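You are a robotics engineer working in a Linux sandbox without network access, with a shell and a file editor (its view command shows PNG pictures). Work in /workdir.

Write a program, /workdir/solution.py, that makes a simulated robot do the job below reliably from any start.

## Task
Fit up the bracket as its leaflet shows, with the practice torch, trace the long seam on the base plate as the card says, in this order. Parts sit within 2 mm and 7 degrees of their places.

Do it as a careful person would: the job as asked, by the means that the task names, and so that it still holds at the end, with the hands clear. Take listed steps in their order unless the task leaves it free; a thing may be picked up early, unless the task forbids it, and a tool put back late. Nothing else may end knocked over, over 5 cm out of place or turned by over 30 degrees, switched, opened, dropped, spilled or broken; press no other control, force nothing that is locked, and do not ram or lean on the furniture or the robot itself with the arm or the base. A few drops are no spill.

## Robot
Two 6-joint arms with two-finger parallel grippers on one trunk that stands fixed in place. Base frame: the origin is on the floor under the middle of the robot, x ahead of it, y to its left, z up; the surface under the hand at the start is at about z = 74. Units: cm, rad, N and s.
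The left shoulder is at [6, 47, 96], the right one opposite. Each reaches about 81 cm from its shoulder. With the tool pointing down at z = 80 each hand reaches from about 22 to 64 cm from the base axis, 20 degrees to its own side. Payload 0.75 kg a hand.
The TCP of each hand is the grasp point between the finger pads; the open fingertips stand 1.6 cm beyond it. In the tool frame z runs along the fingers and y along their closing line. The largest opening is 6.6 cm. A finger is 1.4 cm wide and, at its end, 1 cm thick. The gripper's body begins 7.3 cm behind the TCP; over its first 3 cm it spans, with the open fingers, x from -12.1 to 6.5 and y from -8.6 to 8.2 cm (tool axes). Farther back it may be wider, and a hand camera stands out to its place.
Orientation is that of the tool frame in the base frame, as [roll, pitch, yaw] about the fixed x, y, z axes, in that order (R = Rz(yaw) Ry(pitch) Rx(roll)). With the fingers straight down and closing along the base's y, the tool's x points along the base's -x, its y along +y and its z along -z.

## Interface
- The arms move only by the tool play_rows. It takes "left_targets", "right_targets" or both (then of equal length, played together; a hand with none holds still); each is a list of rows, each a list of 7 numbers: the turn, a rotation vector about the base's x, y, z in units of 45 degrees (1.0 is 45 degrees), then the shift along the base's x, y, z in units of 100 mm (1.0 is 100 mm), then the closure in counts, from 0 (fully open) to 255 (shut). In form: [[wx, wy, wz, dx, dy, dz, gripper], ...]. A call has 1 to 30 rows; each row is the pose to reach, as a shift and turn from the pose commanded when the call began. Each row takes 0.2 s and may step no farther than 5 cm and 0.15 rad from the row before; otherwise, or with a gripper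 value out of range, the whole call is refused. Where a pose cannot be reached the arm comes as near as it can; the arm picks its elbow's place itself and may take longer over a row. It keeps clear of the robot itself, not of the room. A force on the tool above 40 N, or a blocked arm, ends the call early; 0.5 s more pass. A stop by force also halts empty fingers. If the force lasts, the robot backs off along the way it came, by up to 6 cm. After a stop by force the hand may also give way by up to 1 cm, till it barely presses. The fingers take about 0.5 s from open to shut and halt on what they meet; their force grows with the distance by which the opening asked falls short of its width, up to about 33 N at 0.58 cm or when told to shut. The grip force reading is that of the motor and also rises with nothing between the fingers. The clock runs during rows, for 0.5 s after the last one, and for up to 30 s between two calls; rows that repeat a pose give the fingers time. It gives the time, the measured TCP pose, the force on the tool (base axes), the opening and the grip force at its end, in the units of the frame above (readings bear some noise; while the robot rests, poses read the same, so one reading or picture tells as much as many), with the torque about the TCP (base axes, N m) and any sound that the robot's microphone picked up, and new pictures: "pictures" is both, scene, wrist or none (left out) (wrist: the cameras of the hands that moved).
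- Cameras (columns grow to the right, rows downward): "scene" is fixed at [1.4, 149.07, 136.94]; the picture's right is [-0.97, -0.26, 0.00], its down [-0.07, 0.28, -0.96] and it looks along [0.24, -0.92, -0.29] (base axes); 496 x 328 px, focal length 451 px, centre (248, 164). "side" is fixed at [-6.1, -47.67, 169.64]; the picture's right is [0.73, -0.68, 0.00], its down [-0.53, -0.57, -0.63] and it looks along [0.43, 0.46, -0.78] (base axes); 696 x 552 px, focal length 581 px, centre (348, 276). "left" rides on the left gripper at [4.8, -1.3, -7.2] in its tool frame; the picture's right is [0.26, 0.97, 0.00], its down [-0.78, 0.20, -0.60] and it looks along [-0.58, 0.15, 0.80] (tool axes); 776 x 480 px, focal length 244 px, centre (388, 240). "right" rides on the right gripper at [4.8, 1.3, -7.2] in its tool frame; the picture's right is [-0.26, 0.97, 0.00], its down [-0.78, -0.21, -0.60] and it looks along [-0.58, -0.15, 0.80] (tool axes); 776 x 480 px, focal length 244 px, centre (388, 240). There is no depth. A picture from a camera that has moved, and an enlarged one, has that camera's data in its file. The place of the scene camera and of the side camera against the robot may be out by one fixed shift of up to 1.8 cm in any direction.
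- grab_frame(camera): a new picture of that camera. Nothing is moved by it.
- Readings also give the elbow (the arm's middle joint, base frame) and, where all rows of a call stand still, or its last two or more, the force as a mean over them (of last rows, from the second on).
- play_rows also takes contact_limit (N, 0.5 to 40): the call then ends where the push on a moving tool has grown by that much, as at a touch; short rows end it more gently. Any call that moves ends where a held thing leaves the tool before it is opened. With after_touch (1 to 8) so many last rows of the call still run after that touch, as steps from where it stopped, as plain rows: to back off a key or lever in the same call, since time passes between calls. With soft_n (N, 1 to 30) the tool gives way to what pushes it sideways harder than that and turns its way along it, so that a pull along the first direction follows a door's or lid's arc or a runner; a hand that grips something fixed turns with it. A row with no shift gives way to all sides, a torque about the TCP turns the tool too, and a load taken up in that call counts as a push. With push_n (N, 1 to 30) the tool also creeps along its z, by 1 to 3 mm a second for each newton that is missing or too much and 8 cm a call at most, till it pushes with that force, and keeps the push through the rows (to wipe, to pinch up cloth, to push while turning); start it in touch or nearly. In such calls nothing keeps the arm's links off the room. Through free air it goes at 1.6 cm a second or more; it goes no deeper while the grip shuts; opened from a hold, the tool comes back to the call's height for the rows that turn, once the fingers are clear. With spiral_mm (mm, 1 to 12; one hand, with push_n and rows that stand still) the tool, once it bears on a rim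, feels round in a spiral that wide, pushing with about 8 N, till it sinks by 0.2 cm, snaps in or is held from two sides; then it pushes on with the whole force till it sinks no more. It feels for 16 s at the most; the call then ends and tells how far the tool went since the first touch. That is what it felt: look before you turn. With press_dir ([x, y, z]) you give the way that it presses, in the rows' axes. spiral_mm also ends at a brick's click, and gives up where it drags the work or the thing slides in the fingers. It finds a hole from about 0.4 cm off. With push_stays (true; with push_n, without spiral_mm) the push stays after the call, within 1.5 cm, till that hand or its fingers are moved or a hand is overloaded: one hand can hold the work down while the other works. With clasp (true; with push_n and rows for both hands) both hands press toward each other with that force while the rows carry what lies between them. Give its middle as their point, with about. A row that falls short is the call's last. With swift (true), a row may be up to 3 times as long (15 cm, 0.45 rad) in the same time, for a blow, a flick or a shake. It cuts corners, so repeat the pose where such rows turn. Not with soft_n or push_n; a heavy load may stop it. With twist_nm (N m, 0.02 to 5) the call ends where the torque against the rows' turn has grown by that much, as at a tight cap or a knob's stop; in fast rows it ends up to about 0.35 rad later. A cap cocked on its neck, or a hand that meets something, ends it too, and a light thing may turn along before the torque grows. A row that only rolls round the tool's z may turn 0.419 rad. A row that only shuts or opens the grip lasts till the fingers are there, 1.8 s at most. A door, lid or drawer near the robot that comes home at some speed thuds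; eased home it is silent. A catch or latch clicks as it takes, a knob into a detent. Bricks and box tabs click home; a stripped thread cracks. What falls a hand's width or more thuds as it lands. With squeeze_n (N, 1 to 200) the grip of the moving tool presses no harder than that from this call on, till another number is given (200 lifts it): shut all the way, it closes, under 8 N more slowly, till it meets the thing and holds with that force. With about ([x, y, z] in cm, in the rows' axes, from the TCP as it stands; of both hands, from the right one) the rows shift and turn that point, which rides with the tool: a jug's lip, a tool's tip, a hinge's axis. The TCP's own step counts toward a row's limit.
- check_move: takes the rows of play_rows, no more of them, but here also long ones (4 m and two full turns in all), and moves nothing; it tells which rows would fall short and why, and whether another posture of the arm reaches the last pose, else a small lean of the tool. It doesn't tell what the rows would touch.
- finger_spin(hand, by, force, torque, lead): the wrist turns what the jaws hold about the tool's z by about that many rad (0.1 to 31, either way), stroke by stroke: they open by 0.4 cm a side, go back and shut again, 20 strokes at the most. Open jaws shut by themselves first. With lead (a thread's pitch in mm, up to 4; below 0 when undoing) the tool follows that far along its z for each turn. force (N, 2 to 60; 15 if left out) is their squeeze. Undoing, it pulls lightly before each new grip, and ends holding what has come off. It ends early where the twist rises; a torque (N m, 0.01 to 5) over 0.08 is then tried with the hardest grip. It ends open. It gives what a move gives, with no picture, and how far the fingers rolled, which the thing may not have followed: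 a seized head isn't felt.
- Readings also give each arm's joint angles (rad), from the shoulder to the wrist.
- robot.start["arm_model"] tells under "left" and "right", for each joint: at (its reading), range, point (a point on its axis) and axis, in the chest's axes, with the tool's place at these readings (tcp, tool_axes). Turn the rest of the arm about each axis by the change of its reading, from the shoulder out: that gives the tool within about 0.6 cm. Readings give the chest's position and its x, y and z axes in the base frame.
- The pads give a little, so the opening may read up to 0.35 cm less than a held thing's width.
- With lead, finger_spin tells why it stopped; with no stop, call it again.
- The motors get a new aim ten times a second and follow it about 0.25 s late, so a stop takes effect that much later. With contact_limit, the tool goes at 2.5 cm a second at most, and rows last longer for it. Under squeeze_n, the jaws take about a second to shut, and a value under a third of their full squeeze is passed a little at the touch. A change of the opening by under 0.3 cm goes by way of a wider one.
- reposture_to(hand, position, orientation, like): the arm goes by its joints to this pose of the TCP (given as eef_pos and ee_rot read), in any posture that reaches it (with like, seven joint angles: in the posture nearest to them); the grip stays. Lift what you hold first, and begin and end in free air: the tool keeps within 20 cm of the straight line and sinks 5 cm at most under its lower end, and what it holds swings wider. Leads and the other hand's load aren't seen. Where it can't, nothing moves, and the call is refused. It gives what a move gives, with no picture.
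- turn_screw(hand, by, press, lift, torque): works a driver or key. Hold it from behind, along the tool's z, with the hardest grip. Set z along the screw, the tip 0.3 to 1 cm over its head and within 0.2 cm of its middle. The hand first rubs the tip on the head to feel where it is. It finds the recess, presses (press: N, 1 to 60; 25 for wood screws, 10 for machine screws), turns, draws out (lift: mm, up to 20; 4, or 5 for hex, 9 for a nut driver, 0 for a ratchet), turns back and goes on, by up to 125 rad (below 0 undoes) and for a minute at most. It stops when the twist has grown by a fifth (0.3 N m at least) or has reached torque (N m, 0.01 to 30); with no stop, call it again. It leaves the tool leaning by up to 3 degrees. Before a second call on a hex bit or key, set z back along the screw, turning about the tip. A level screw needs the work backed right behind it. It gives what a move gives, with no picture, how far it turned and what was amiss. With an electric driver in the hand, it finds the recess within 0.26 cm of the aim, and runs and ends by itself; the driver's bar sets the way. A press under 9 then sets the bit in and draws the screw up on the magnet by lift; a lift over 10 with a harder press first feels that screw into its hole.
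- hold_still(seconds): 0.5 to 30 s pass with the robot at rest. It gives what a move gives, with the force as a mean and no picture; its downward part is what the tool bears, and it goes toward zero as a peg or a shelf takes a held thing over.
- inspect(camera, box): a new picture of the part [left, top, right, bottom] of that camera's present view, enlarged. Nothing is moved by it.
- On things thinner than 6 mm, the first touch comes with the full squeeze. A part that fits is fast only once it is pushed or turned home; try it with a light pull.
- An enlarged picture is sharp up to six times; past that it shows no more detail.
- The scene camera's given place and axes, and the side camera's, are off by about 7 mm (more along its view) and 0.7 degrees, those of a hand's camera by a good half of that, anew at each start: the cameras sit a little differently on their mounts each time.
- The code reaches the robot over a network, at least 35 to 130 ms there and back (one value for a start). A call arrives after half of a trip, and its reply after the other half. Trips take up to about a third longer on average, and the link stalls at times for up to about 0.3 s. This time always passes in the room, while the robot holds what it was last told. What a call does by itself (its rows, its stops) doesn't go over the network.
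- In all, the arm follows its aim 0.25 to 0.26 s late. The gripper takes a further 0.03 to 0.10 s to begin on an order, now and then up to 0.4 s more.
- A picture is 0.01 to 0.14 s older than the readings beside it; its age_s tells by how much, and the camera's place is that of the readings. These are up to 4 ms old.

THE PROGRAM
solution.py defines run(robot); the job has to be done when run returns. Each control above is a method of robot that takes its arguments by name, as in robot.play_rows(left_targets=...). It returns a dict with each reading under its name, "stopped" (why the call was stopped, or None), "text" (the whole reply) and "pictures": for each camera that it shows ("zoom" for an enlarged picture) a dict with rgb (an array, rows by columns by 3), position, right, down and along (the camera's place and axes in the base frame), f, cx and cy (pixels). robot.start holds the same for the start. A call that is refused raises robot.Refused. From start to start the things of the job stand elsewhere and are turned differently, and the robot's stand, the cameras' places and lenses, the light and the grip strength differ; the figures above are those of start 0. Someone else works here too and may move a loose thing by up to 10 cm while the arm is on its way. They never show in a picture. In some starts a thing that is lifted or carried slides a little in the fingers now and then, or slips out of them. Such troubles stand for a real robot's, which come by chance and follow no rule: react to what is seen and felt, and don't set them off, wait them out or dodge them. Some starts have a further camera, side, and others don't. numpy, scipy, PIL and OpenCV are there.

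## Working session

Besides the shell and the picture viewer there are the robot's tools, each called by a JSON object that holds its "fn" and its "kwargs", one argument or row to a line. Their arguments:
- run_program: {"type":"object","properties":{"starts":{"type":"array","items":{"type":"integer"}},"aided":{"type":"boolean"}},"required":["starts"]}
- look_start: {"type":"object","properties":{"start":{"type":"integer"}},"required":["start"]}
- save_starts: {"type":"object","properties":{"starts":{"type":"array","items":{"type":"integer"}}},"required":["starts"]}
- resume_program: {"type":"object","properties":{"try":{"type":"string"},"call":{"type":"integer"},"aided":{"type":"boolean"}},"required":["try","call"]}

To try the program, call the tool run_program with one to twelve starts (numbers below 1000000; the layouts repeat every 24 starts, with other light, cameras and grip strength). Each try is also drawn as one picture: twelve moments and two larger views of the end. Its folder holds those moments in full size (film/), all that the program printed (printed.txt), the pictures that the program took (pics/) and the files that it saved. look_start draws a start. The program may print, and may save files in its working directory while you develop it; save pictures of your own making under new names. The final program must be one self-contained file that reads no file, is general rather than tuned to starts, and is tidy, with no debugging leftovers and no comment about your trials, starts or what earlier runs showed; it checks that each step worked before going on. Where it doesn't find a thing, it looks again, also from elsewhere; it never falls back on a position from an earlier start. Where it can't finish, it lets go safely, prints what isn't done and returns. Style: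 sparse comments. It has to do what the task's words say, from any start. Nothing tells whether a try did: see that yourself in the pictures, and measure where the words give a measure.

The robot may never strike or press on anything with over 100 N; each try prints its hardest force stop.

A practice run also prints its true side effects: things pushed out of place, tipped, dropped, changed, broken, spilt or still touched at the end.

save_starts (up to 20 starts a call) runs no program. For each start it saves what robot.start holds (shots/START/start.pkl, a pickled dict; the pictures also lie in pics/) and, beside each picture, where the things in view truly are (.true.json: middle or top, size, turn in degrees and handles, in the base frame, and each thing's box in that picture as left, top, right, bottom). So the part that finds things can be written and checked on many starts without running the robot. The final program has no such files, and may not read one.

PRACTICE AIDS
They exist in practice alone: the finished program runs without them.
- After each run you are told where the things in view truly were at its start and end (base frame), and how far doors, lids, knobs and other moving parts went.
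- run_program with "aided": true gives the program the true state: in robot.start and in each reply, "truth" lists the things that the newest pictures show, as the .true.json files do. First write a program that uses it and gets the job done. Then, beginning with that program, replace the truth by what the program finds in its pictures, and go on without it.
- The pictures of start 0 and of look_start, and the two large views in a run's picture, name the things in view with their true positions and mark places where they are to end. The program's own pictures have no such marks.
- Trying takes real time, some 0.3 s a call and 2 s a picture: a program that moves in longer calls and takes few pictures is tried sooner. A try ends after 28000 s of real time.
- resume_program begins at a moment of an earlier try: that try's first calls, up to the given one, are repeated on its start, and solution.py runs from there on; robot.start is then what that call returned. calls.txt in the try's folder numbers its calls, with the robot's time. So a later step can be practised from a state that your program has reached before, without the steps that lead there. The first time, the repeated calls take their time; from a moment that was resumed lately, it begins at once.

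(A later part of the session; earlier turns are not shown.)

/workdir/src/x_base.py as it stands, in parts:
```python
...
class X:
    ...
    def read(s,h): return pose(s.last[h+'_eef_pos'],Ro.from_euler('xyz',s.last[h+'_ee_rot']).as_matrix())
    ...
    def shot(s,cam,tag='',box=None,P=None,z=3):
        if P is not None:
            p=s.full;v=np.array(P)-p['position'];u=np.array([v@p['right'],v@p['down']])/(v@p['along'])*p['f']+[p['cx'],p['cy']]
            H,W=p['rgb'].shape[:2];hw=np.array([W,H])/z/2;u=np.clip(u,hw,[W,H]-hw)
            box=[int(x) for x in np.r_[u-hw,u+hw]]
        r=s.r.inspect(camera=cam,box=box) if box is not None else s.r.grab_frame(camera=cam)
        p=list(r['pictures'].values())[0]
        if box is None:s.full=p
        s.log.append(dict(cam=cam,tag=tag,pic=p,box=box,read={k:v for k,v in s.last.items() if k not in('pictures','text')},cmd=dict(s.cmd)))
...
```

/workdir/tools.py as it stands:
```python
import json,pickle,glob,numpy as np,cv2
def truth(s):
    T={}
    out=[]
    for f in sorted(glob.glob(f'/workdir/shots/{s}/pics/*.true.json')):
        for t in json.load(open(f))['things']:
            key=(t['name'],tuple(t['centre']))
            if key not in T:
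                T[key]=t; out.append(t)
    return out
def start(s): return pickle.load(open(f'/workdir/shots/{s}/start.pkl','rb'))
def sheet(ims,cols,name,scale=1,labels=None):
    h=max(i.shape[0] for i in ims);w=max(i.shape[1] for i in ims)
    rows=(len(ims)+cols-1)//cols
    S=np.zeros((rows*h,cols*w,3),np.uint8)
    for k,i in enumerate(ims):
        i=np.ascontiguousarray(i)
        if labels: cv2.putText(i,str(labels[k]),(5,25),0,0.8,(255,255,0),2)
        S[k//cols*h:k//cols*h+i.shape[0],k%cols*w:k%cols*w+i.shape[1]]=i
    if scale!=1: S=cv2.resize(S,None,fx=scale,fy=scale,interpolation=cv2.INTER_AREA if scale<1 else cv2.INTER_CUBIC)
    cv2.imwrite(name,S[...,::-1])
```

```bash
cd /workdir; cat > src/a_geom.py <<'EOF'
"""Fits up the bracket in its jig, then traces the long seam with the practice torch."""
import itertools

import cv2
import numpy as np
from scipy.spatial import ConvexHull
from scipy.spatial.transform import Rotation

HANDS = ('left', 'right')
TABLE = 74.0
EX, EY, EZ = np.eye(3)
norm = np.linalg.norm
rad = np.radians


class Trouble(Exception):
    """A step did not work."""


# ---------------------------------------------------------------- geometry

def unit(v):
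    v = np.asarray(v, float)
    return v / np.maximum(norm(v, axis=-1, keepdims=True), 1e-12)


def skew(v):
    return np.array([[0, -v[2], v[1]], [v[2], 0, -v[0]], [-v[1], v[0], 0]])


def rot(v):
    angle = norm(v)
    if angle < 1e-9:
        return np.eye(3)
    k = skew(np.asarray(v) / angle)
    return np.eye(3) + np.sin(angle) * k + (1 - np.cos(angle)) * k @ k


def rotvec(R):
    return Rotation.from_matrix(R).as_rotvec()


def turn_onto(a, b):
    axis = np.cross(a, b)
    return rot(unit(axis) * np.arctan2(norm(axis), np.dot(a, b)))


def pose(p=(0, 0, 0), R=np.eye(3)):
    T = np.eye(4)
    T[:3, :3], T[:3, 3] = R, p
    return T


def spun(axis, angle):
    return pose(R=rot(axis * angle))


def inv(T):
    return pose(-T[:3, :3].T @ T[:3, 3], T[:3, :3].T)


def apply(T, points):
    return np.asarray(points, float) @ T[:3, :3].T + T[:3, 3]


def shifted(T, step):
    return pose(T[:3, 3] + step, T[:3, :3])


def nudge(twist):
    return pose(twist[3:], rot(twist[:3]))


def adjoint(T):
    A = np.zeros((6, 6))
    A[:3, :3] = A[3:, 3:] = T[:3, :3]
    A[3:, :3] = skew(T[:3, 3]) @ T[:3, :3]
    return A


def gap(A, B):
    """Distance and angle between two poses."""
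    cos = (np.trace(A[:3, :3].T @ B[:3, :3]) - 1) / 2
    return norm(A[:3, 3] - B[:3, 3]), np.arccos(np.clip(cos, -1, 1))


def between(A, B, count):
    """Poses on the straight way from A (left out) to B."""
    share = np.arange(1, count + 1)[:, None] / count
    T = np.tile(np.eye(4), (count, 1, 1))
    T[:, :3, :3] = Rotation.from_rotvec(share * rotvec(B[:3, :3] @ A[:3, :3].T)).as_matrix() @ A[:3, :3]
    T[:, :3, 3] = A[:3, 3] + share * (B[:3, 3] - A[:3, 3])
    return T


def tool_axes(along, closing):
    z = unit(along)
    x = unit(np.cross(closing, z))
    return np.stack([x, np.cross(z, x), z], 1)


def block(xs, ys, zs):
    return np.array(list(itertools.product(xs, ys, zs)), float)


def ring(centre, axis, radius, count=20):
    R = turn_onto(EZ, unit(axis))
    a = np.arange(count) * 2 * np.pi / count
    return np.asarray(centre) + radius * np.stack([np.cos(a), np.sin(a)], 1) @ R[:, :2].T


def rod(a, b, ra, rb=None, count=20):
    axis = np.subtract(b, a)
    return np.vstack([ring(a, axis, ra, count), ring(b, axis, rb or ra, count)])


def oblong(x0, x1, y0, y1, z):
    return np.array([[x0, y0, z], [x1, y0, z], [x1, y1, z], [x0, y1, z]], float)


def slab(outline, thickness=0.5):
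    return np.array([[x, side * thickness / 2, z] for x, z in outline for side in (-1, 1)])


class Shape:
    """Convex solids, which hide and collide, and points on the edges that pictures show."""

    def __init__(self, pitch=0.1):
        self.pitch, self.planes, self.corners = pitch, [], []
        self.marks = np.zeros((0, 15))

    def edge(self, a, b, n1, n2, smooth=False, slop=0.02, tint=0):
        count = max(1, int(norm(b - a) / self.pitch))
        at = a + (np.arange(count)[:, None] + 0.5) / count * (b - a)
        rest = np.tile(np.r_[unit(b - a), n1, n2, smooth, slop, tint], (count, 1))
        self.marks = np.vstack([self.marks, np.hstack([at, rest])])
        return self

    def solid(self, points, slop=0.02, tint=0, smooth=False):
        hull = ConvexHull(points)
        first = np.unique(hull.equations.round(5) + 0.0, axis=0, return_index=True)[1]
        self.planes.append(hull.equations[first])
        self.corners.append(points[hull.vertices])
        normals = hull.equations[:, :3]
        for i, others in enumerate(hull.neighbors if slop else []):
            for k, j in enumerate(others):
                cos = normals[i] @ normals[j]
                if i < j and cos < 0.9999:
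                    a, b = points[np.delete(hull.simplices[i], k)]
                    self.edge(a, b, normals[i], normals[j], smooth or cos > 0.5, slop, tint)
        return self

    def outline(self, points, normal, slop=0.02):
        for a, b in zip(points, np.roll(points, 1, 0)):
            self.edge(a, b, normal, normal, slop=slop)
        return self
EOF
cat > src/b_models.py <<'EOF'


# ---------------------------------------------------------------- the things, in their own frames (cm)

RED, BLUE, TEAL, COPPER, YELLOW, CREAM = range(1, 7)
BLOCK_TOP = 2.8
PIN_HOLES = (-9.7, 9.7)
SLOTS = [(-6.16, -5.54, -1.49, 0.19), (-4.69, -2.23, 1.25, 1.87), (1.33, 3.79, 1.25, 1.87), (6.82, 7.44, -1.91, 0.82)]
NOZZLE = unit([0, 1, -1])
TIP = np.array([0, 17.5, -7.4])


def jig_shape():
    s = Shape()
    s.solid(np.vstack([block((-13.5, 13.5), (-5.5, 5.5), (0, 0.9)), oblong(-13.4, 13.4, -5.4, 5.4, 1)]), 0.06, BLUE)
    s.outline(oblong(-5.3, 4.6, -5.05, -3.55, 1), EZ, 0.05)
    for k in (-1, 1):
        s.solid(block((8.4 * k, 11.7 * k), (-3.7, 3.7), (1, BLOCK_TOP)))
        s.outline(ring([9.7 * k, 0, BLOCK_TOP], EZ, 0.46), EZ)
        profile = [(0, 0), (0.6, 0), (0.6, 0.95), (0.35, 0.95), (0, 0.5)]
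        s.solid(np.array([[(11.08 + a) * k, y, BLOCK_TOP + z] for a, z in profile for y in (-1.2, 1.2)]), 0.04)
        for side in (-1, 1):
            s.solid(np.array([[x * k, (2.98 + a) * side, BLOCK_TOP + z] for a, z in profile for x in (9.2, 10.8)]), 0.04)
    return s


def board_shape():
    s = Shape(0.15).solid(block((-12, 12), (-14.5, 14.5), (0, 1.2)), 0.04, CREAM)
    for k in (-1, 1):
        s.solid(block((8.2 * k, 9.0 * k), (-13.0, -6.0), (1.2, 2.4)), 0.04)
        s.solid(rod([9.55 * k, 1.5, 1.2], [9.55 * k, 1.5, 3.4], 0.9), 0.04)
        s.outline(ring([9.55 * k, 1.5, 3.4], EZ, 0.47), EZ, 0.04)
    return s


def base_shape():
    s = Shape().solid(block((-11, 11), (-2.9, 2.9), (-0.3, 0.3)))
    for k in (-1, 1):
        for slot in SLOTS:
            s.outline(oblong(*slot, 0.3 * k), EZ * k)
        for x in PIN_HOLES:
            s.outline(ring([x, 0, 0.3 * k], EZ, 0.46), EZ * k)
    return s


def plate_shape(outline, tabs):
    s = Shape().solid(slab(outline))
    for a, b in tabs:
        foot = block((a + 0.12, b - 0.12), (-0.15, 0.15), (-0.6,))
        s.solid(np.vstack([block((a, b), (-0.25, 0.25), (0, -0.35)), foot]), 0.04)
    return s


def pin_shape():
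    s = Shape(0.05).solid(np.vstack([rod([0, 0, 0], [0, 0, 2.25], 0.89), ring([0, 0, 2.4], EZ, 0.8)]), 0.03, RED)
    return s.solid(np.vstack([rod([0, 0, 0], [0, 0, -1.85], 0.4), ring([0, 0, -2], EZ, 0.28)]), 0.03)


def torch_shape():
    s = Shape()
    ball = unit(np.array([v for v in itertools.product((-1, 0, 1), repeat=3) if any(v)]))
    s.solid((block((-1, 1), (-5.5, 5.5), (-1, 1))[:, None] + 0.5 * ball).reshape(-1, 3), 0.04, TEAL, smooth=True)
    s.solid(rod([0, -6, 0], [0, -8.4, 0], 1.35, 1.1), 0.06)
    s.solid(rod([0, 6, 0], [0, 7.1, 0], 1.0), None)
    neck = [(7.1, 0), (9.0, 0), (9.9, -0.15), (10.8, -0.7), (12.2, -2.1)]
    for (y0, z0), (y1, z1) in zip(neck, neck[1:]):
        s.solid(rod([0, y0, z0], [0, y1, z1], 0.6), 0.06, smooth=True)
    back = [TIP - NOZZLE * d for d in (7.5, 3.5, 1.5)]
    s.solid(np.vstack([rod(back[0], back[1], 0.9), ring(back[2], NOZZLE, 0.66)]), 0.03, COPPER)
    return s.solid(np.vstack([rod(back[2], TIP - NOZZLE * 0.12, 0.17), ring(TIP, NOZZLE, 0.08)]), 0.02, YELLOW, True)


def finger_shape(side):
    """Seen from the inner face of the pad."""
    def mirrored(points):
        return np.array(points, float) * [1, side, 1]

    s = Shape()
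    s.solid(mirrored([[x * k, y, z] for x, y, z in FINGER for k in (-1, 1)]), None)
    return s


FINGER = [(0.48, 0, 1.6), (0.48, 0.12, 1.6), (2.9, 0, -5), (2.9, 2.2, -5), (2.9, 0, -7.3), (2.9, 2.2, -7.3)]
GUSSET = [(-1.85, 0), (1.85, 0), (1.85, 5.15), (0.85, 5.15), (-1.85, 1.4)]
END_PLATE = [(-2.6, 0), (2.6, 0), (2.6, 6.6), (-0.2, 6.6), (-2.6, 3.4)]
WEB = [(-7.2, 0), (7.2, 0), (7.2, 6), (-7.2, 6)]
SHAPES = {
    'jig': jig_shape(), 'board': board_shape(), 'base': base_shape(), 'pin': pin_shape(), 'torch': torch_shape(),
    'web': plate_shape(WEB, [(-4.18, -1.84), (1.84, 4.18)]),
    'gusset': plate_shape(GUSSET, [(-0.78, 0.78)]),
    'end': plate_shape(END_PLATE, [(-1.8, 0.8)]),
}
ACROSS = rot(EZ * np.pi / 2)
ON_BOARD = {'base': pose([0, -9.5, 2.7]), 'web': pose([0, 12, 1.2]),
            'gusset': pose([-3.2, 1.5, 1.2], ACROSS), 'end': pose([3.2, 2.0, 1.2], ACROSS)}
EOF
cat > dv.py <<'EOF'
import glob,os
from tools import *
np.set_printoptions(precision=2,suppress=True,linewidth=170)
def source(upto='z'): return ''.join(open(f).read() for f in sorted(glob.glob('/workdir/src/[a-w]_*.py')) if os.path.basename(f)[0]<=upto)
for _f in sorted(glob.glob('/workdir/src/[a-w]_*.py')): exec(compile(open(_f).read(),_f,'exec'))
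EOF
python3 -c "
from dv import *
for k,s in SHAPES.items(): print(k,len(s.marks),[len(p) for p in s.planes])
R={}
for s in range(24):
    T={t['name']:t for t in truth(s)}
    if 'cream parts board' not in T: continue
    b=T['cream parts board'];Q=rot(EZ*rad(b['yaw']))
    for n in ('base plate','web plate','small gusset','end plate'):
        if n in T and T[n]['centre'][2]>76: R.setdefault(n,[]).append(np.r_[Q.T@(np.array(T[n]['centre'])-b['centre']),T[n]['yaw']-b['yaw'],T[n]['size']])
for n in R: print(n,np.mean(R[n],0),np.std(R[n],0))
"
```

```text
jig 4432 [10, 6, 7, 7, 7, 6, 7, 7, 7]
board 2596 [6, 6, 22, 6, 22]
base 1668 [6]
pin 2160 [42, 42]
torch 5692 [78, 22, 22, 22, 22, 22, 22, 42, 42]
web 1188 [6, 10, 10]
gusset 469 [7, 10]
end 655 [7, 10]
web plate [-0.02 12.    2.2   0.   14.4   0.5   6.6 ] [0.05 0.04 0.   0.   0.   0.   0.  ]
small gusset [-3.21  1.53  1.8  90.    3.7   0.5   5.7 ] [0.04 0.04 0.   0.   0.   0.   0.  ]
end plate [ 3.18  1.99  2.5  90.    5.2   0.5   7.2 ] [0.03 0.04 0.   0.   0.   0.   0.  ]
base plate [ 0.  -9.5  1.   0.  22.   5.8  0.6] [0.05 0.03 0.   0.   0.   0.   0.  ]
```

```bash
cd /workdir; cat > src/c_arm.py <<'EOF'


# ---------------------------------------------------------------- the arms

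SHOULDER = {'left': np.array([6, 47, 96.0]), 'right': np.array([6, -47, 96.0])}
JOINT_SIGN = {'left': np.array([-1, 1, 1, -1, 1, -1]), 'right': np.ones(6)}
LINKS = np.array([[0, 0, 0], [5.95, 0, 30], [0, 0, 20], [0, 0, 10], [0, 0, 10.47], [0, 0, 9.51]])
AXES = (2, 1, 1, 2, 1, 2)
LOW = np.array([-3.05, -1.81, 0.2, -3.05, -1.83, -3.05])
HIGH = np.array([3.05, 1.22, 3.1, 3.05, 2.19, 3.05])


def other(hand):
    return HANDS[hand == 'left']


def spin(axis, angles):
    R = np.zeros(np.shape(angles) + (3, 3))
    i, j = (axis + 1) % 3, (axis + 2) % 3
    R[..., axis, axis] = 1
    R[..., i, i] = R[..., j, j] = np.cos(angles)
    R[..., j, i] = np.sin(angles)
    R[..., i, j] = -np.sin(angles)
    return R


def chain(hand, q):
    """For joint angles (..., 6): the tool's pose, and each joint's place and axis."""
    q = np.asarray(q, float)
    R, p = np.eye(3), np.broadcast_to(SHOULDER[hand], q.shape[:-1] + (3,))
    places, axes = [], []
    for j, axis in enumerate(AXES):
        R = R @ spin(axis, q[..., j])
        places.append(p)
        axes.append(R[..., axis])
        p = p + R @ LINKS[j]
    T = np.zeros(q.shape[:-1] + (4, 4))
    T[..., :3, :3], T[..., :3, 3], T[..., 3, 3] = R, p, 1
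    return T, np.stack(places, -2), np.stack(axes, -2)


def tool_at(hand, q):
    return chain(hand, q)[0]


def joints_for(hand, T, flip=False):
    """Joint angles for tool poses (..., 4, 4); NaN where the arm is too short."""
    upper, fore, crook = norm(LINKS[1]), 30.0, np.arctan2(LINKS[1, 0], LINKS[1, 2])
    w = T[..., :3, 3] - T[..., :3, 2] * LINKS[4:, 2].sum() - SHOULDER[hand]
    cos = ((w ** 2).sum(-1) - upper ** 2 - fore ** 2) / (2 * upper * fore)
    bend = np.arccos(np.where(abs(cos) <= 1, cos, np.nan))
    waist = np.arctan2(w[..., 1], w[..., 0])
    lean = np.arctan2(norm(w[..., :2], axis=-1), w[..., 2]) - np.arctan2(fore * np.sin(bend), upper + fore * cos)
    M = np.swapaxes(spin(2, waist) @ spin(1, lean + bend), -1, -2) @ T[..., :3, :3]
    k = np.where(flip, -1, 1)
    return np.stack([waist, lean - crook, bend + crook, np.arctan2(k * M[..., 1, 2], k * M[..., 0, 2]),
                     k * np.arccos(np.clip(M[..., 2, 2], -1, 1)), np.arctan2(k * M[..., 2, 1], -k * M[..., 2, 0])], -1)


def joints_near(hand, T, q):
    a, b = joints_for(hand, T), joints_for(hand, T, True)
    return np.where((norm(a - q, axis=-1) <= norm(b - q, axis=-1))[..., None], a, b)


def in_range(q, spare=0.06):
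    return ((q > LOW + spare) & (q < HIGH - spare)).all(-1)
EOF
cat > /tmp/bel.py <<'EOF'


# ---------------------------------------------------------------- what is known, and how well

class Belief:
    """A Kalman filter over a tree of frames. Each frame's error is a twist in its own axes."""

    def __init__(self):
        self.parent, self.local, self.span = {}, {}, {}
        self.P = np.zeros((0, 0))

    def claim(self, name, size):
        if name not in self.span:
            self.span[name] = slice(len(self.P), len(self.P) + size)
            self.P = np.pad(self.P, (0, size))
        span = self.span[name]
        self.P[span] = self.P[:, span] = 0
        return span

    def put(self, name, parent, T, turn, shift):
        """Start a frame afresh; its spreads are given along the parent's axes."""
        self.claim(name, 6)
        self.parent[name], self.local[name] = parent, T
        self.loosen(name, turn, shift, T[:3, :3].T)

    def loosen(self, name, turn, shift, axes=np.eye(3)):
        A = np.kron(np.eye(2), axes) * np.r_[np.broadcast_to(turn, 3), np.broadcast_to(shift, 3)]
        self.P[self.span[name], self.span[name]] += A @ A.T

    def frame(self, name, step=None):
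        """The pose of a frame, and the base-frame twist that each error gives it."""
        if name is None:
            return np.eye(4), np.zeros((6, len(self.P)))
        T, J = self.frame(self.parent[name], step)
        T = T @ self.local[name]
        if name in self.span:
            if step is not None:
                T = T @ nudge(step[self.span[name]])
            J[:, self.span[name]] += adjoint(T)
        return T, J

    def where(self, name, seen_from=None):
        return inv(self.frame(seen_from)[0]) @ self.frame(name)[0]

    def relative(self, name, seen_from, step=None):
        (A, JA), (B, JB) = self.frame(seen_from, step), self.frame(name, step)
        return inv(A) @ B, adjoint(inv(B)) @ (JB - JA)

    def gain(self, H, info):
        PH = self.P @ H.T
        return PH @ np.linalg.solve(np.eye(len(H)) + info @ H @ PH, np.eye(len(H)))

    def accept(self, step, H, info):
        self.P -= self.gain(H, info) @ info @ H @ self.P
        self.P = (self.P + self.P.T) / 2
        for name, span in self.span.items():
            self.local[name] = self.local[name] @ nudge(step[span])
EOF
cp /tmp/bel.py src/d_belief.py
cat > src/e_vision.py <<'EOF'


# ---------------------------------------------------------------- pictures

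def ramp(x, lo, hi):
    return np.clip((x - lo) / (hi - lo), 0, 1)


def tint_of(rgb, tint):
    """How much each pixel looks like that paint, from 0 to 1."""
    r, g, b = np.moveaxis(np.log(rgb + 4.0), -1, 0)
    if tint == RED:
        return ramp(r - g, 0.6, 1.2) * ramp(g - b, 0.6, 0.35) * ramp(r, 3.2, 3.6)
    if tint == BLUE:
        return ramp(b - r, 0.05, 0.45) * ramp(b - g, 0.04, 0.16)
    if tint == TEAL:
        return ramp(g - r, 0.05, 0.45) * ramp(b - g, 0.25, 0.12)
    if tint == COPPER:
        return ramp(r - g, 0.38, 0.6) * ramp(g - b, 0.2, 0.4)
    if tint == YELLOW:
        return ramp(g - b, 0.65, 1.1) * ramp(r - g, 0.5, 0.35)
    return ramp(r - b, 0.55, 0.35) * ramp(r - b, -0.05, 0.05) * ramp(g, 4.3, 4.7)


class Picture:
    def __init__(self, camera, data):
        self.camera, self.rgb, self.f = camera, data['rgb'], data['f']
        self.centre = np.array([data['cx'], data['cy']]) - 0.5
        self.size = np.array(self.rgb.shape[1::-1])
        axes = np.array([data['right'], data['down'], data['along']], float).T
        self.given = pose(data['position'], Rotation.from_matrix(axes).as_matrix())
        self.blurs = {}

    def blurred(self, scale):
        if scale not in self.blurs:
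            self.blurs[scale] = cv2.GaussianBlur(self.rgb.astype('f4'), (0, 0), 0.6 * scale)
        return self.blurs[scale]

    def pixels(self, points):
        return points[..., :2] / np.maximum(points[..., 2:], 1e-3) * self.f + self.centre

    def rays(self, pixels):
        return np.concatenate([(pixels - self.centre) / self.f, np.ones(np.shape(pixels)[:-1] + (1,))], -1)

    def shows(self, points, border=3):
        uv = self.pixels(points)
        return (points[..., 2] > 2) & ((uv > border) & (uv < self.size - border)).all(-1)


def hidden(points, shape, T, margin):
    """Which points (camera axes) lie behind the shape at T, grown by the margin."""
    back = inv(T)
    eye, ends = back[:3, 3], apply(back, points)
    result = np.zeros(len(points), bool)
    for planes in shape.planes:
        start = planes[:, :3] @ eye + planes[:, 3] - margin
        slope = (ends - eye) @ planes[:, :3].T
        t = -start / np.where(abs(slope) < 1e-9, 1e-9, slope)
        enter = np.where(slope < 0, t, 0).max(1)
        result |= np.maximum(enter, 0) < np.where(slope >= 0, t, 1).min(1).clip(max=1)
    return result


def edges_in_view(picture, shape, T, blockers, most=350):
    marks = shape.marks
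    view = unit(inv(T)[:3, 3] - marks[:, :3])
    a, b = (marks[:, 6:9] * view).sum(1), (marks[:, 9:12] * view).sum(1)
    rim = (a > 0) != (b > 0)
    keep = np.where(marks[:, 12] > 0, rim, np.maximum(a, b) > 0.1) & picture.shows(apply(T, marks[:, :3]))
    marks = np.c_[marks, rim][keep]
    length = norm(picture.pixels(apply(T, marks[:, :3] + marks[:, 3:6] * shape.pitch))
                  - picture.pixels(apply(T, marks[:, :3])), axis=1)
    spacing = max(3, length.sum() / most)
    marks = marks[np.diff(np.cumsum(np.r_[spacing / 2, length]) // spacing) > 0]
    for blocker in [(shape, T, -0.015)] + blockers:
        marks = marks[~hidden(apply(T, marks[:, :3]), *blocker)]
    return marks


def project_edges(picture, marks, T):
    """Pixels of edge points, the edges' outward normals, and how a twist moves them along those."""
    points = apply(T, marks[:, :3])
    uv = picture.pixels(points)
    along = unit(picture.pixels(points + 0.01 * marks[:, 3:6] @ T[:3, :3].T) - uv)
    across = along[:, ::-1] * [1, -1]
    pull = np.c_[across, -(across * points[:, :2]).sum(1) / points[:, 2]] * picture.f / points[:, 2:] @ T[:3, :3]
    side = np.where((pull * (marks[:, 6:9] + marks[:, 9:12])).sum(1) < 0, -1, 1)[:, None]
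    return uv, across * side, np.hstack([np.cross(marks[:, :3], pull), pull]) * side


def edge_peaks(picture, marks, uv, across, scale, reach):
    """How edge-like the picture is at steps across each edge, and the peaks' exact offsets."""
    steps = np.arange(-reach - 2, reach + 3)
    along = across[:, ::-1] * [1, -1]
    profile = 0
    for k in (-2, -1, 0, 1, 2):
        at = (uv + along * k * (0.4 + 0.6 * scale))[:, None] + steps[:, None] * scale * across[:, None]
        profile = profile + cv2.remap(picture.blurred(scale), at.astype('f4'), None, cv2.INTER_LINEAR,
                                      borderMode=cv2.BORDER_REPLICATE) / 5
    rise = profile[:, 2:] - profile[:, :-2]
    height = norm(rise, axis=-1)
    contrast = norm(rise / (profile[:, 1:-1] + 30), axis=-1)
    strength = contrast ** 2 / (contrast ** 2 + 0.09 ** 2)
    for tint in np.unique(marks[:, 14]):
        rows = (marks[:, 14] == tint) & (marks[:, 15] > 0)
        if tint and rows.any():
            paint = cv2.blur(tint_of(profile[rows], tint), (3, 1))
            paint = np.pad(paint, ((0, 0), (2, 2)), 'edge')
            drop = ramp(paint[:, :-6] - paint[:, 6:], 0, 0.6)
            strength[rows] *= 0.35 + 0.65 * drop if tint in (RED, TEAL, BLUE) else 0.7 + 0.3 * drop
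    before, mid, after = height[:, :-2], height[:, 1:-1], height[:, 2:]
    peak = (mid >= before) & (mid > after)
    exact = (before - after) / np.minimum(2 * (before + after - 2 * mid), -1e-6)
    return strength[:, 1:-1] * peak, (steps[2:-2] + exact * peak) * scale


def spread_of(peaks, width):
    radius = int(2.5 * width) + 1
    padded = np.pad(peaks, ((0, 0), (radius, radius)))
    return np.max([padded[:, radius + k:padded.shape[1] - radius + k] * np.exp(-0.5 * (k / width) ** 2)
                   for k in range(-radius, radius + 1)], 0)


def best_twist(peaks, slopes, mean, cov, rng, count=1500):
    """Annealed search, within the prior, for the twist that lays most edge points on edges."""
    values, vectors = np.linalg.eigh(cov)
    root = vectors * np.sqrt(values.clip(1e-14))
    gains, offset = (slopes @ root).astype('f4'), (slopes @ mean).astype('f4')
    values, vectors = np.linalg.eigh(gains.T @ gains / len(gains))
    reach, rows = peaks.shape[1] // 2, np.arange(len(peaks))
    crowd = rng.normal(size=(count * 2, 6)) * 1.2
    for width in (5, 4, 3, 2.2, 1.6, 1.2, 0.9):
        table = np.pad(spread_of(peaks, width), ((0, 0), (1, 1)), constant_values=0.1)
        table -= 0.6 * cv2.blur(table, (int(width) * 8 + 9, 1))
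        at = np.rint(crowd.astype('f4') @ gains.T + offset).astype(int).clip(-reach - 1, reach + 1) + reach + 1
        score = table[rows, at].mean(1) - 0.004 * (crowd ** 2).sum(1)
        elite = crowd[np.argsort(-score)[:40]]
        jitter = (rng.normal(size=(count, 6)) * np.minimum(0.5, 0.4 * width / np.sqrt(values.clip(1e-9)))) @ vectors.T
        crowd = np.vstack([elite, elite[rng.integers(40, size=count)] + jitter])
    return mean + root @ elite[0]


def fit(belief, picture, name, shape, blockers, rng):
    """Lay a shape's edges on the picture. Gives the share that found an edge, and the filter's update."""
    eye = picture.camera + ' camera'
    step = np.zeros(len(belief.P))
    window, update, share = None, None, 0
    for _ in range(7):
        T, H = belief.relative(name, eye, step)
        marks = edges_in_view(picture, shape, T, blockers(step))
        if len(marks) < 12:
            return None, None
        uv, across, slopes = project_edges(picture, marks, T)
        cov = H @ belief.P @ H.T
        if window is None:
            window = 3 * np.percentile(np.sqrt(((slopes @ cov) * slopes).sum(1)), 80) + 3
        scale = int(np.clip(np.ceil(window / 30), 1, 8))
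        peaks, offsets = edge_peaks(picture, marks, uv, across, scale, int(min(window / scale, 45)) + 3)
        twist = np.zeros(6)
        if window > 5:
            mean = -H @ step
            if update is not None:
                mean, cov = twist, np.linalg.inv(np.linalg.inv(cov) + slopes.T @ slopes / len(marks) / (window / 3) ** 2)
            twist = best_twist(peaks, slopes / scale, mean, cov, rng)
        depth = apply(T, marks[:, :3])[:, 2]
        noise = np.hypot(0.4 * scale, marks[:, 13] * picture.f / depth)
        rows = np.arange(len(marks))
        independent = min(1, 20 / len(marks), 0.3)
        for slack in (2.5, 2, 1.5, 1.5):
            width = slack * np.maximum(noise, 0.7 * scale)
            votes = peaks * np.exp(-0.5 * ((offsets - (slopes @ twist)[:, None]) / width[:, None]) ** 2)
            best = votes.argmax(1)
            weight = votes[rows, best] * independent / noise ** 2
            info = slopes.T @ (slopes * weight[:, None])
            total = belief.gain(H, info) @ (slopes.T @ (weight * offsets[rows, best]) + info @ H @ step)
            twist = H @ (total - step)
        step, update, share = total, (total, H, info), votes.max(1).mean()
        moved = abs(slopes @ twist).mean()
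        if window <= 5 and moved < 0.3:
            break
        window = max(4 * scale if scale > 1 else 4, 0.25 * moved)
    return share, update
EOF
cat >> dv.py <<'EOF'
def draw(picture,items,blockers=[],im=None):
    im=picture.rgb.copy() if im is None else im
    for shape,T,col in items:
        m=edges_in_view(picture,shape,T,[b for b in blockers if b[1] is not T],1500)
        for u in picture.pixels(apply(T,m[:,:3])): cv2.circle(im,tuple(int(round(a*16)) for a in u),10,col,-1,cv2.LINE_AA,4)
    return im
def readT(r,h): return pose(r[h+'_eef_pos'],Rotation.from_euler('xyz',r[h+'_ee_rot']).as_matrix())
def readq(r,h): return np.delete(r[h+'_joint angles'],2)*JOINT_SIGN[h]
EOF
cat > t1.py <<'EOF'
from dv import *
import time
L=pickle.load(open('runs/006_start22/log.pkl','rb'))
rng=np.random.default_rng(0)
FS={s:finger_shape(s) for s in (-1,1)}
ims=[]
for i in list(range(0,18))+list(range(28,52)):
    l=L[i];h=l['cam'];p=Picture(h,l['pic']);Tr=readT(l['read'],h);q=readq(l['read'],h)
    if i==0: print(gap(tool_at(h,q),Tr),joints_near(h,Tr,q)-q)
    if l['box'] is None:
        b=Belief()
        b.put(h,None,Tr,0.05,0.7);b.put(h+' camera',h,inv(Tr)@p.given,0.005,0.3)
        b.put('jig',None,pose([51.6,-18.9,74],rot(EZ*rad(-86))),1e-4,1e-3) if 0 else b.put('jig',None,pose([52,-19,74],rot(EZ*rad(-90))),[1e-4,1e-4,.1],[1,1,1e-3])
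        b.put('board',None,pose([41.7,11,74],rot(EZ*rad(-96))),1e-4,1e-3)
        for n in ON_BOARD: b.put(n,'board',ON_BOARD[n],0.01,0.05)
    names=['jig'] if h=='right' else ['board','base','web','end','gusset']
    out=[]
    for n in names:
        def blockers(step):
            B=[(FS[s],inv(b.local[h+' camera'])@pose([0,s*l['read'][h+'_width']/2,0]),0.6) for s in (-1,1)]
            return B+[(SHAPES[m],b.relative(m,h+' camera',step)[0],-0.02) for m in names if m!=n]
        t=time.time();share,up=fit(b,p,n,SHAPES[n],blockers,rng)
        if up: b.accept(*up);out.append(f'{n} {share:.2f} {time.time()-t:.2f}s')
    E=inv(Tr)@b.where(h)
    print(i,out,np.degrees(rotvec(E[:3,:3])),E[:3,3])
    if i in (0,1,5,10,28,30,41,43,44): ims.append(draw(p,[(SHAPES[n],b.where(n,h+' camera'),(0,255,0)) for n in names],blockers(None)))
sheet(ims,3,'/tmp/a.png',0.85)
EOF
python3 t1.py
```

```text
(np.float64(0.016894626423294444), np.float64(0.0008001806337577689)) [ 0. -0. -0. -0.  0. -0.]
0 ['jig 0.66 0.24s'] [0.47 1.85 0.03] [-0.38 -0.06 -0.11]
1 ['jig 0.76 0.05s'] [0.39 1.32 0.29] [-0.25 -0.09  0.01]
2 ['jig 0.49 0.04s'] [0.55 1.2  0.02] [-0.18 -0.1   0.03]
3 ['jig 0.69 0.07s'] [ 1.12  2.73 -0.4 ] [-0.36 -0.12 -0.41]
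4 ['jig 0.82 0.02s'] [ 1.2   2.84 -0.42] [-0.37 -0.12 -0.43]
5 ['jig 0.62 0.04s'] [ 1.27  2.11 -0.56] [-0.28 -0.11 -0.22]
6 ['jig 0.75 0.08s'] [-0.22  1.88  0.51] [-0.26 -0.08 -0.22]
7 ['jig 0.76 0.08s'] [-0.    1.52  0.51] [-0.21 -0.02 -0.09]
8 [] [-0.    1.52  0.51] [-0.21 -0.02 -0.09]
9 ['jig 0.74 0.09s'] [-1.04  0.56  0.6 ] [-0.27 -0.17  0.23]
10 ['jig 0.63 0.06s'] [-0.68  0.31  0.53] [-0.25 -0.14  0.3 ]
11 ['jig 0.86 0.03s'] [-0.5   0.28  0.44] [-0.25 -0.13  0.29]
12 ['jig 0.73 0.13s'] [ 1.64  0.38 -0.23] [-0.38  0.04  0.23]
13 ['jig 0.74 0.06s'] [1.2  0.34 0.2 ] [-0.37 -0.05  0.22]
14 ['jig 0.59 0.06s'] [1.2  0.25 0.3 ] [-0.37 -0.08  0.25]
15 ['jig 0.84 0.08s'] [0.15 2.38 0.14] [-0.58 -0.12  0.15]
16 ['jig 0.78 0.04s'] [-0.03  1.9   0.26] [-0.56 -0.16  0.26]
17 ['jig 0.83 0.03s'] [0.05 2.01 0.27] [-0.57 -0.14  0.25]
28 ['board 0.74 0.10s', 'base 0.89 0.07s', 'web 0.87 0.02s', 'end 0.84 0.02s', 'gusset 0.75 0.00s'] [ 1.36 -0.35 -0.35] [ 0.47 -0.25 -0.56]
29 ['board 0.71 0.06s', 'base 0.86 0.06s', 'end 0.92 0.00s', 'gusset 0.67 0.00s'] [ 1.41 -0.37 -0.36] [ 0.49 -0.25 -0.56]
30 ['board 0.72 0.04s', 'base 0.87 0.01s', 'end 0.87 0.00s'] [ 1.38 -0.33 -0.36] [ 0.48 -0.26 -0.57]
31 ['board 0.83 0.01s', 'base 0.87 0.00s', 'web 0.88 0.01s', 'end 0.85 0.00s', 'gusset 0.75 0.00s'] [ 1.43 -0.43 -0.32] [ 0.51 -0.24 -0.57]
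32 ['board 0.75 0.09s', 'base 0.92 0.04s', 'web 0.82 0.03s', 'gusset 0.82 0.02s'] [ 1.35 -0.54 -0.38] [ 0.47 -0.25 -0.53]
33 ['board 0.76 0.07s', 'base 0.78 0.06s', 'gusset 0.82 0.01s'] [ 1.42 -0.55 -0.39] [ 0.48 -0.24 -0.52]
34 ['board 0.68 0.05s', 'base 0.79 0.01s'] [ 1.33 -0.52 -0.38] [ 0.48 -0.26 -0.54]
35 ['board 0.83 0.02s', 'base 0.87 0.00s', 'web 0.78 0.00s', 'gusset 0.84 0.00s'] [ 1.32 -0.58 -0.4 ] [ 0.49 -0.26 -0.54]
36 ['board 0.73 0.09s', 'base 0.68 0.04s', 'web 0.25 0.03s', 'end 0.63 0.03s', 'gusset 0.43 0.02s'] [ 1.9   6.88 -0.34] [-0.94 -0.12 -0.83]
37 ['board 0.81 0.04s', 'base 0.42 0.04s', 'end 0.75 0.00s', 'gusset 0.18 0.02s'] [ 2.    6.93 -0.33] [-0.95 -0.1  -0.85]
38 ['board 0.78 0.04s', 'base 0.46 0.01s', 'end 0.72 0.00s'] [ 1.81  6.83 -0.35] [-0.93 -0.15 -0.81]
39 ['board 0.14 0.03s', 'base 0.20 0.01s', 'web 0.27 0.04s', 'end 0.53 0.04s', 'gusset 0.27 0.00s'] [ 1.82  6.87 -0.36] [-0.94 -0.15 -0.82]
40 ['board 0.90 0.08s', 'base 0.83 0.03s', 'web 0.79 0.02s', 'end 0.70 0.02s', 'gusset 0.83 0.02s'] [-0.84 -1.42 -0.35] [-0.02 -0.12 -0.54]
41 ['board 0.90 0.04s', 'base 0.78 0.05s', 'gusset 0.64 0.01s'] [-0.86 -1.52 -0.38] [ 0.   -0.13 -0.5 ]
42 ['board 0.86 0.04s', 'base 0.81 0.01s', 'web 0.98 0.00s', 'end 0.82 0.01s', 'gusset 0.64 0.00s'] [-0.77 -1.46 -0.38] [-0.01 -0.11 -0.52]
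43 ['board 0.87 0.01s', 'base 0.85 0.01s', 'web 0.90 0.01s', 'end 0.78 0.01s', 'gusset 0.74 0.00s'] [-0.79 -1.4  -0.38] [-0.02 -0.11 -0.55]
44 ['board 0.71 0.09s', 'base 0.85 0.03s', 'end 0.70 0.03s', 'gusset 0.76 0.02s'] [-1.12 -1.   -0.3 ] [-0.03  0.13 -0.59]
45 ['board 0.76 0.06s', 'base 0.91 0.01s', 'gusset 0.69 0.01s'] [-1.2  -1.05 -0.33] [-0.01  0.11 -0.57]
46 ['board 0.78 0.05s', 'base 0.86 0.01s', 'end 0.78 0.06s', 'gusset 0.71 0.01s'] [-1.26 -0.93 -0.36] [-0.03  0.09 -0.6 ]
47 ['board 0.78 0.01s', 'base 0.85 0.01s', 'end 0.78 0.01s', 'gusset 0.75 0.01s'] [-1.3  -0.91 -0.37] [-0.03  0.08 -0.61]
48 ['board 0.80 0.10s', 'base 0.87 0.08s', 'web 0.89 0.03s', 'end 0.87 0.02s', 'gusset 0.78 0.02s'] [ 1.11 -0.79 -0.39] [ 0.43 -0.21 -0.52]
49 ['board 0.84 0.04s', 'base 0.75 0.12s', 'gusset 0.67 0.02s'] [ 1.22 -0.71 -0.36] [ 0.41 -0.17 -0.53]
50 ['board 0.82 0.05s', 'base 0.67 0.01s', 'end 0.89 0.03s', 'gusset 0.70 0.00s'] [ 1.17 -0.69 -0.35] [ 0.4  -0.19 -0.54]
51 ['board 0.78 0.01s', 'base 0.90 0.01s', 'web 0.72 0.01s', 'end 0.89 0.00s', 'gusset 0.60 0.01s'] [ 1.15 -0.75 -0.35] [ 0.42 -0.2  -0.54]
```

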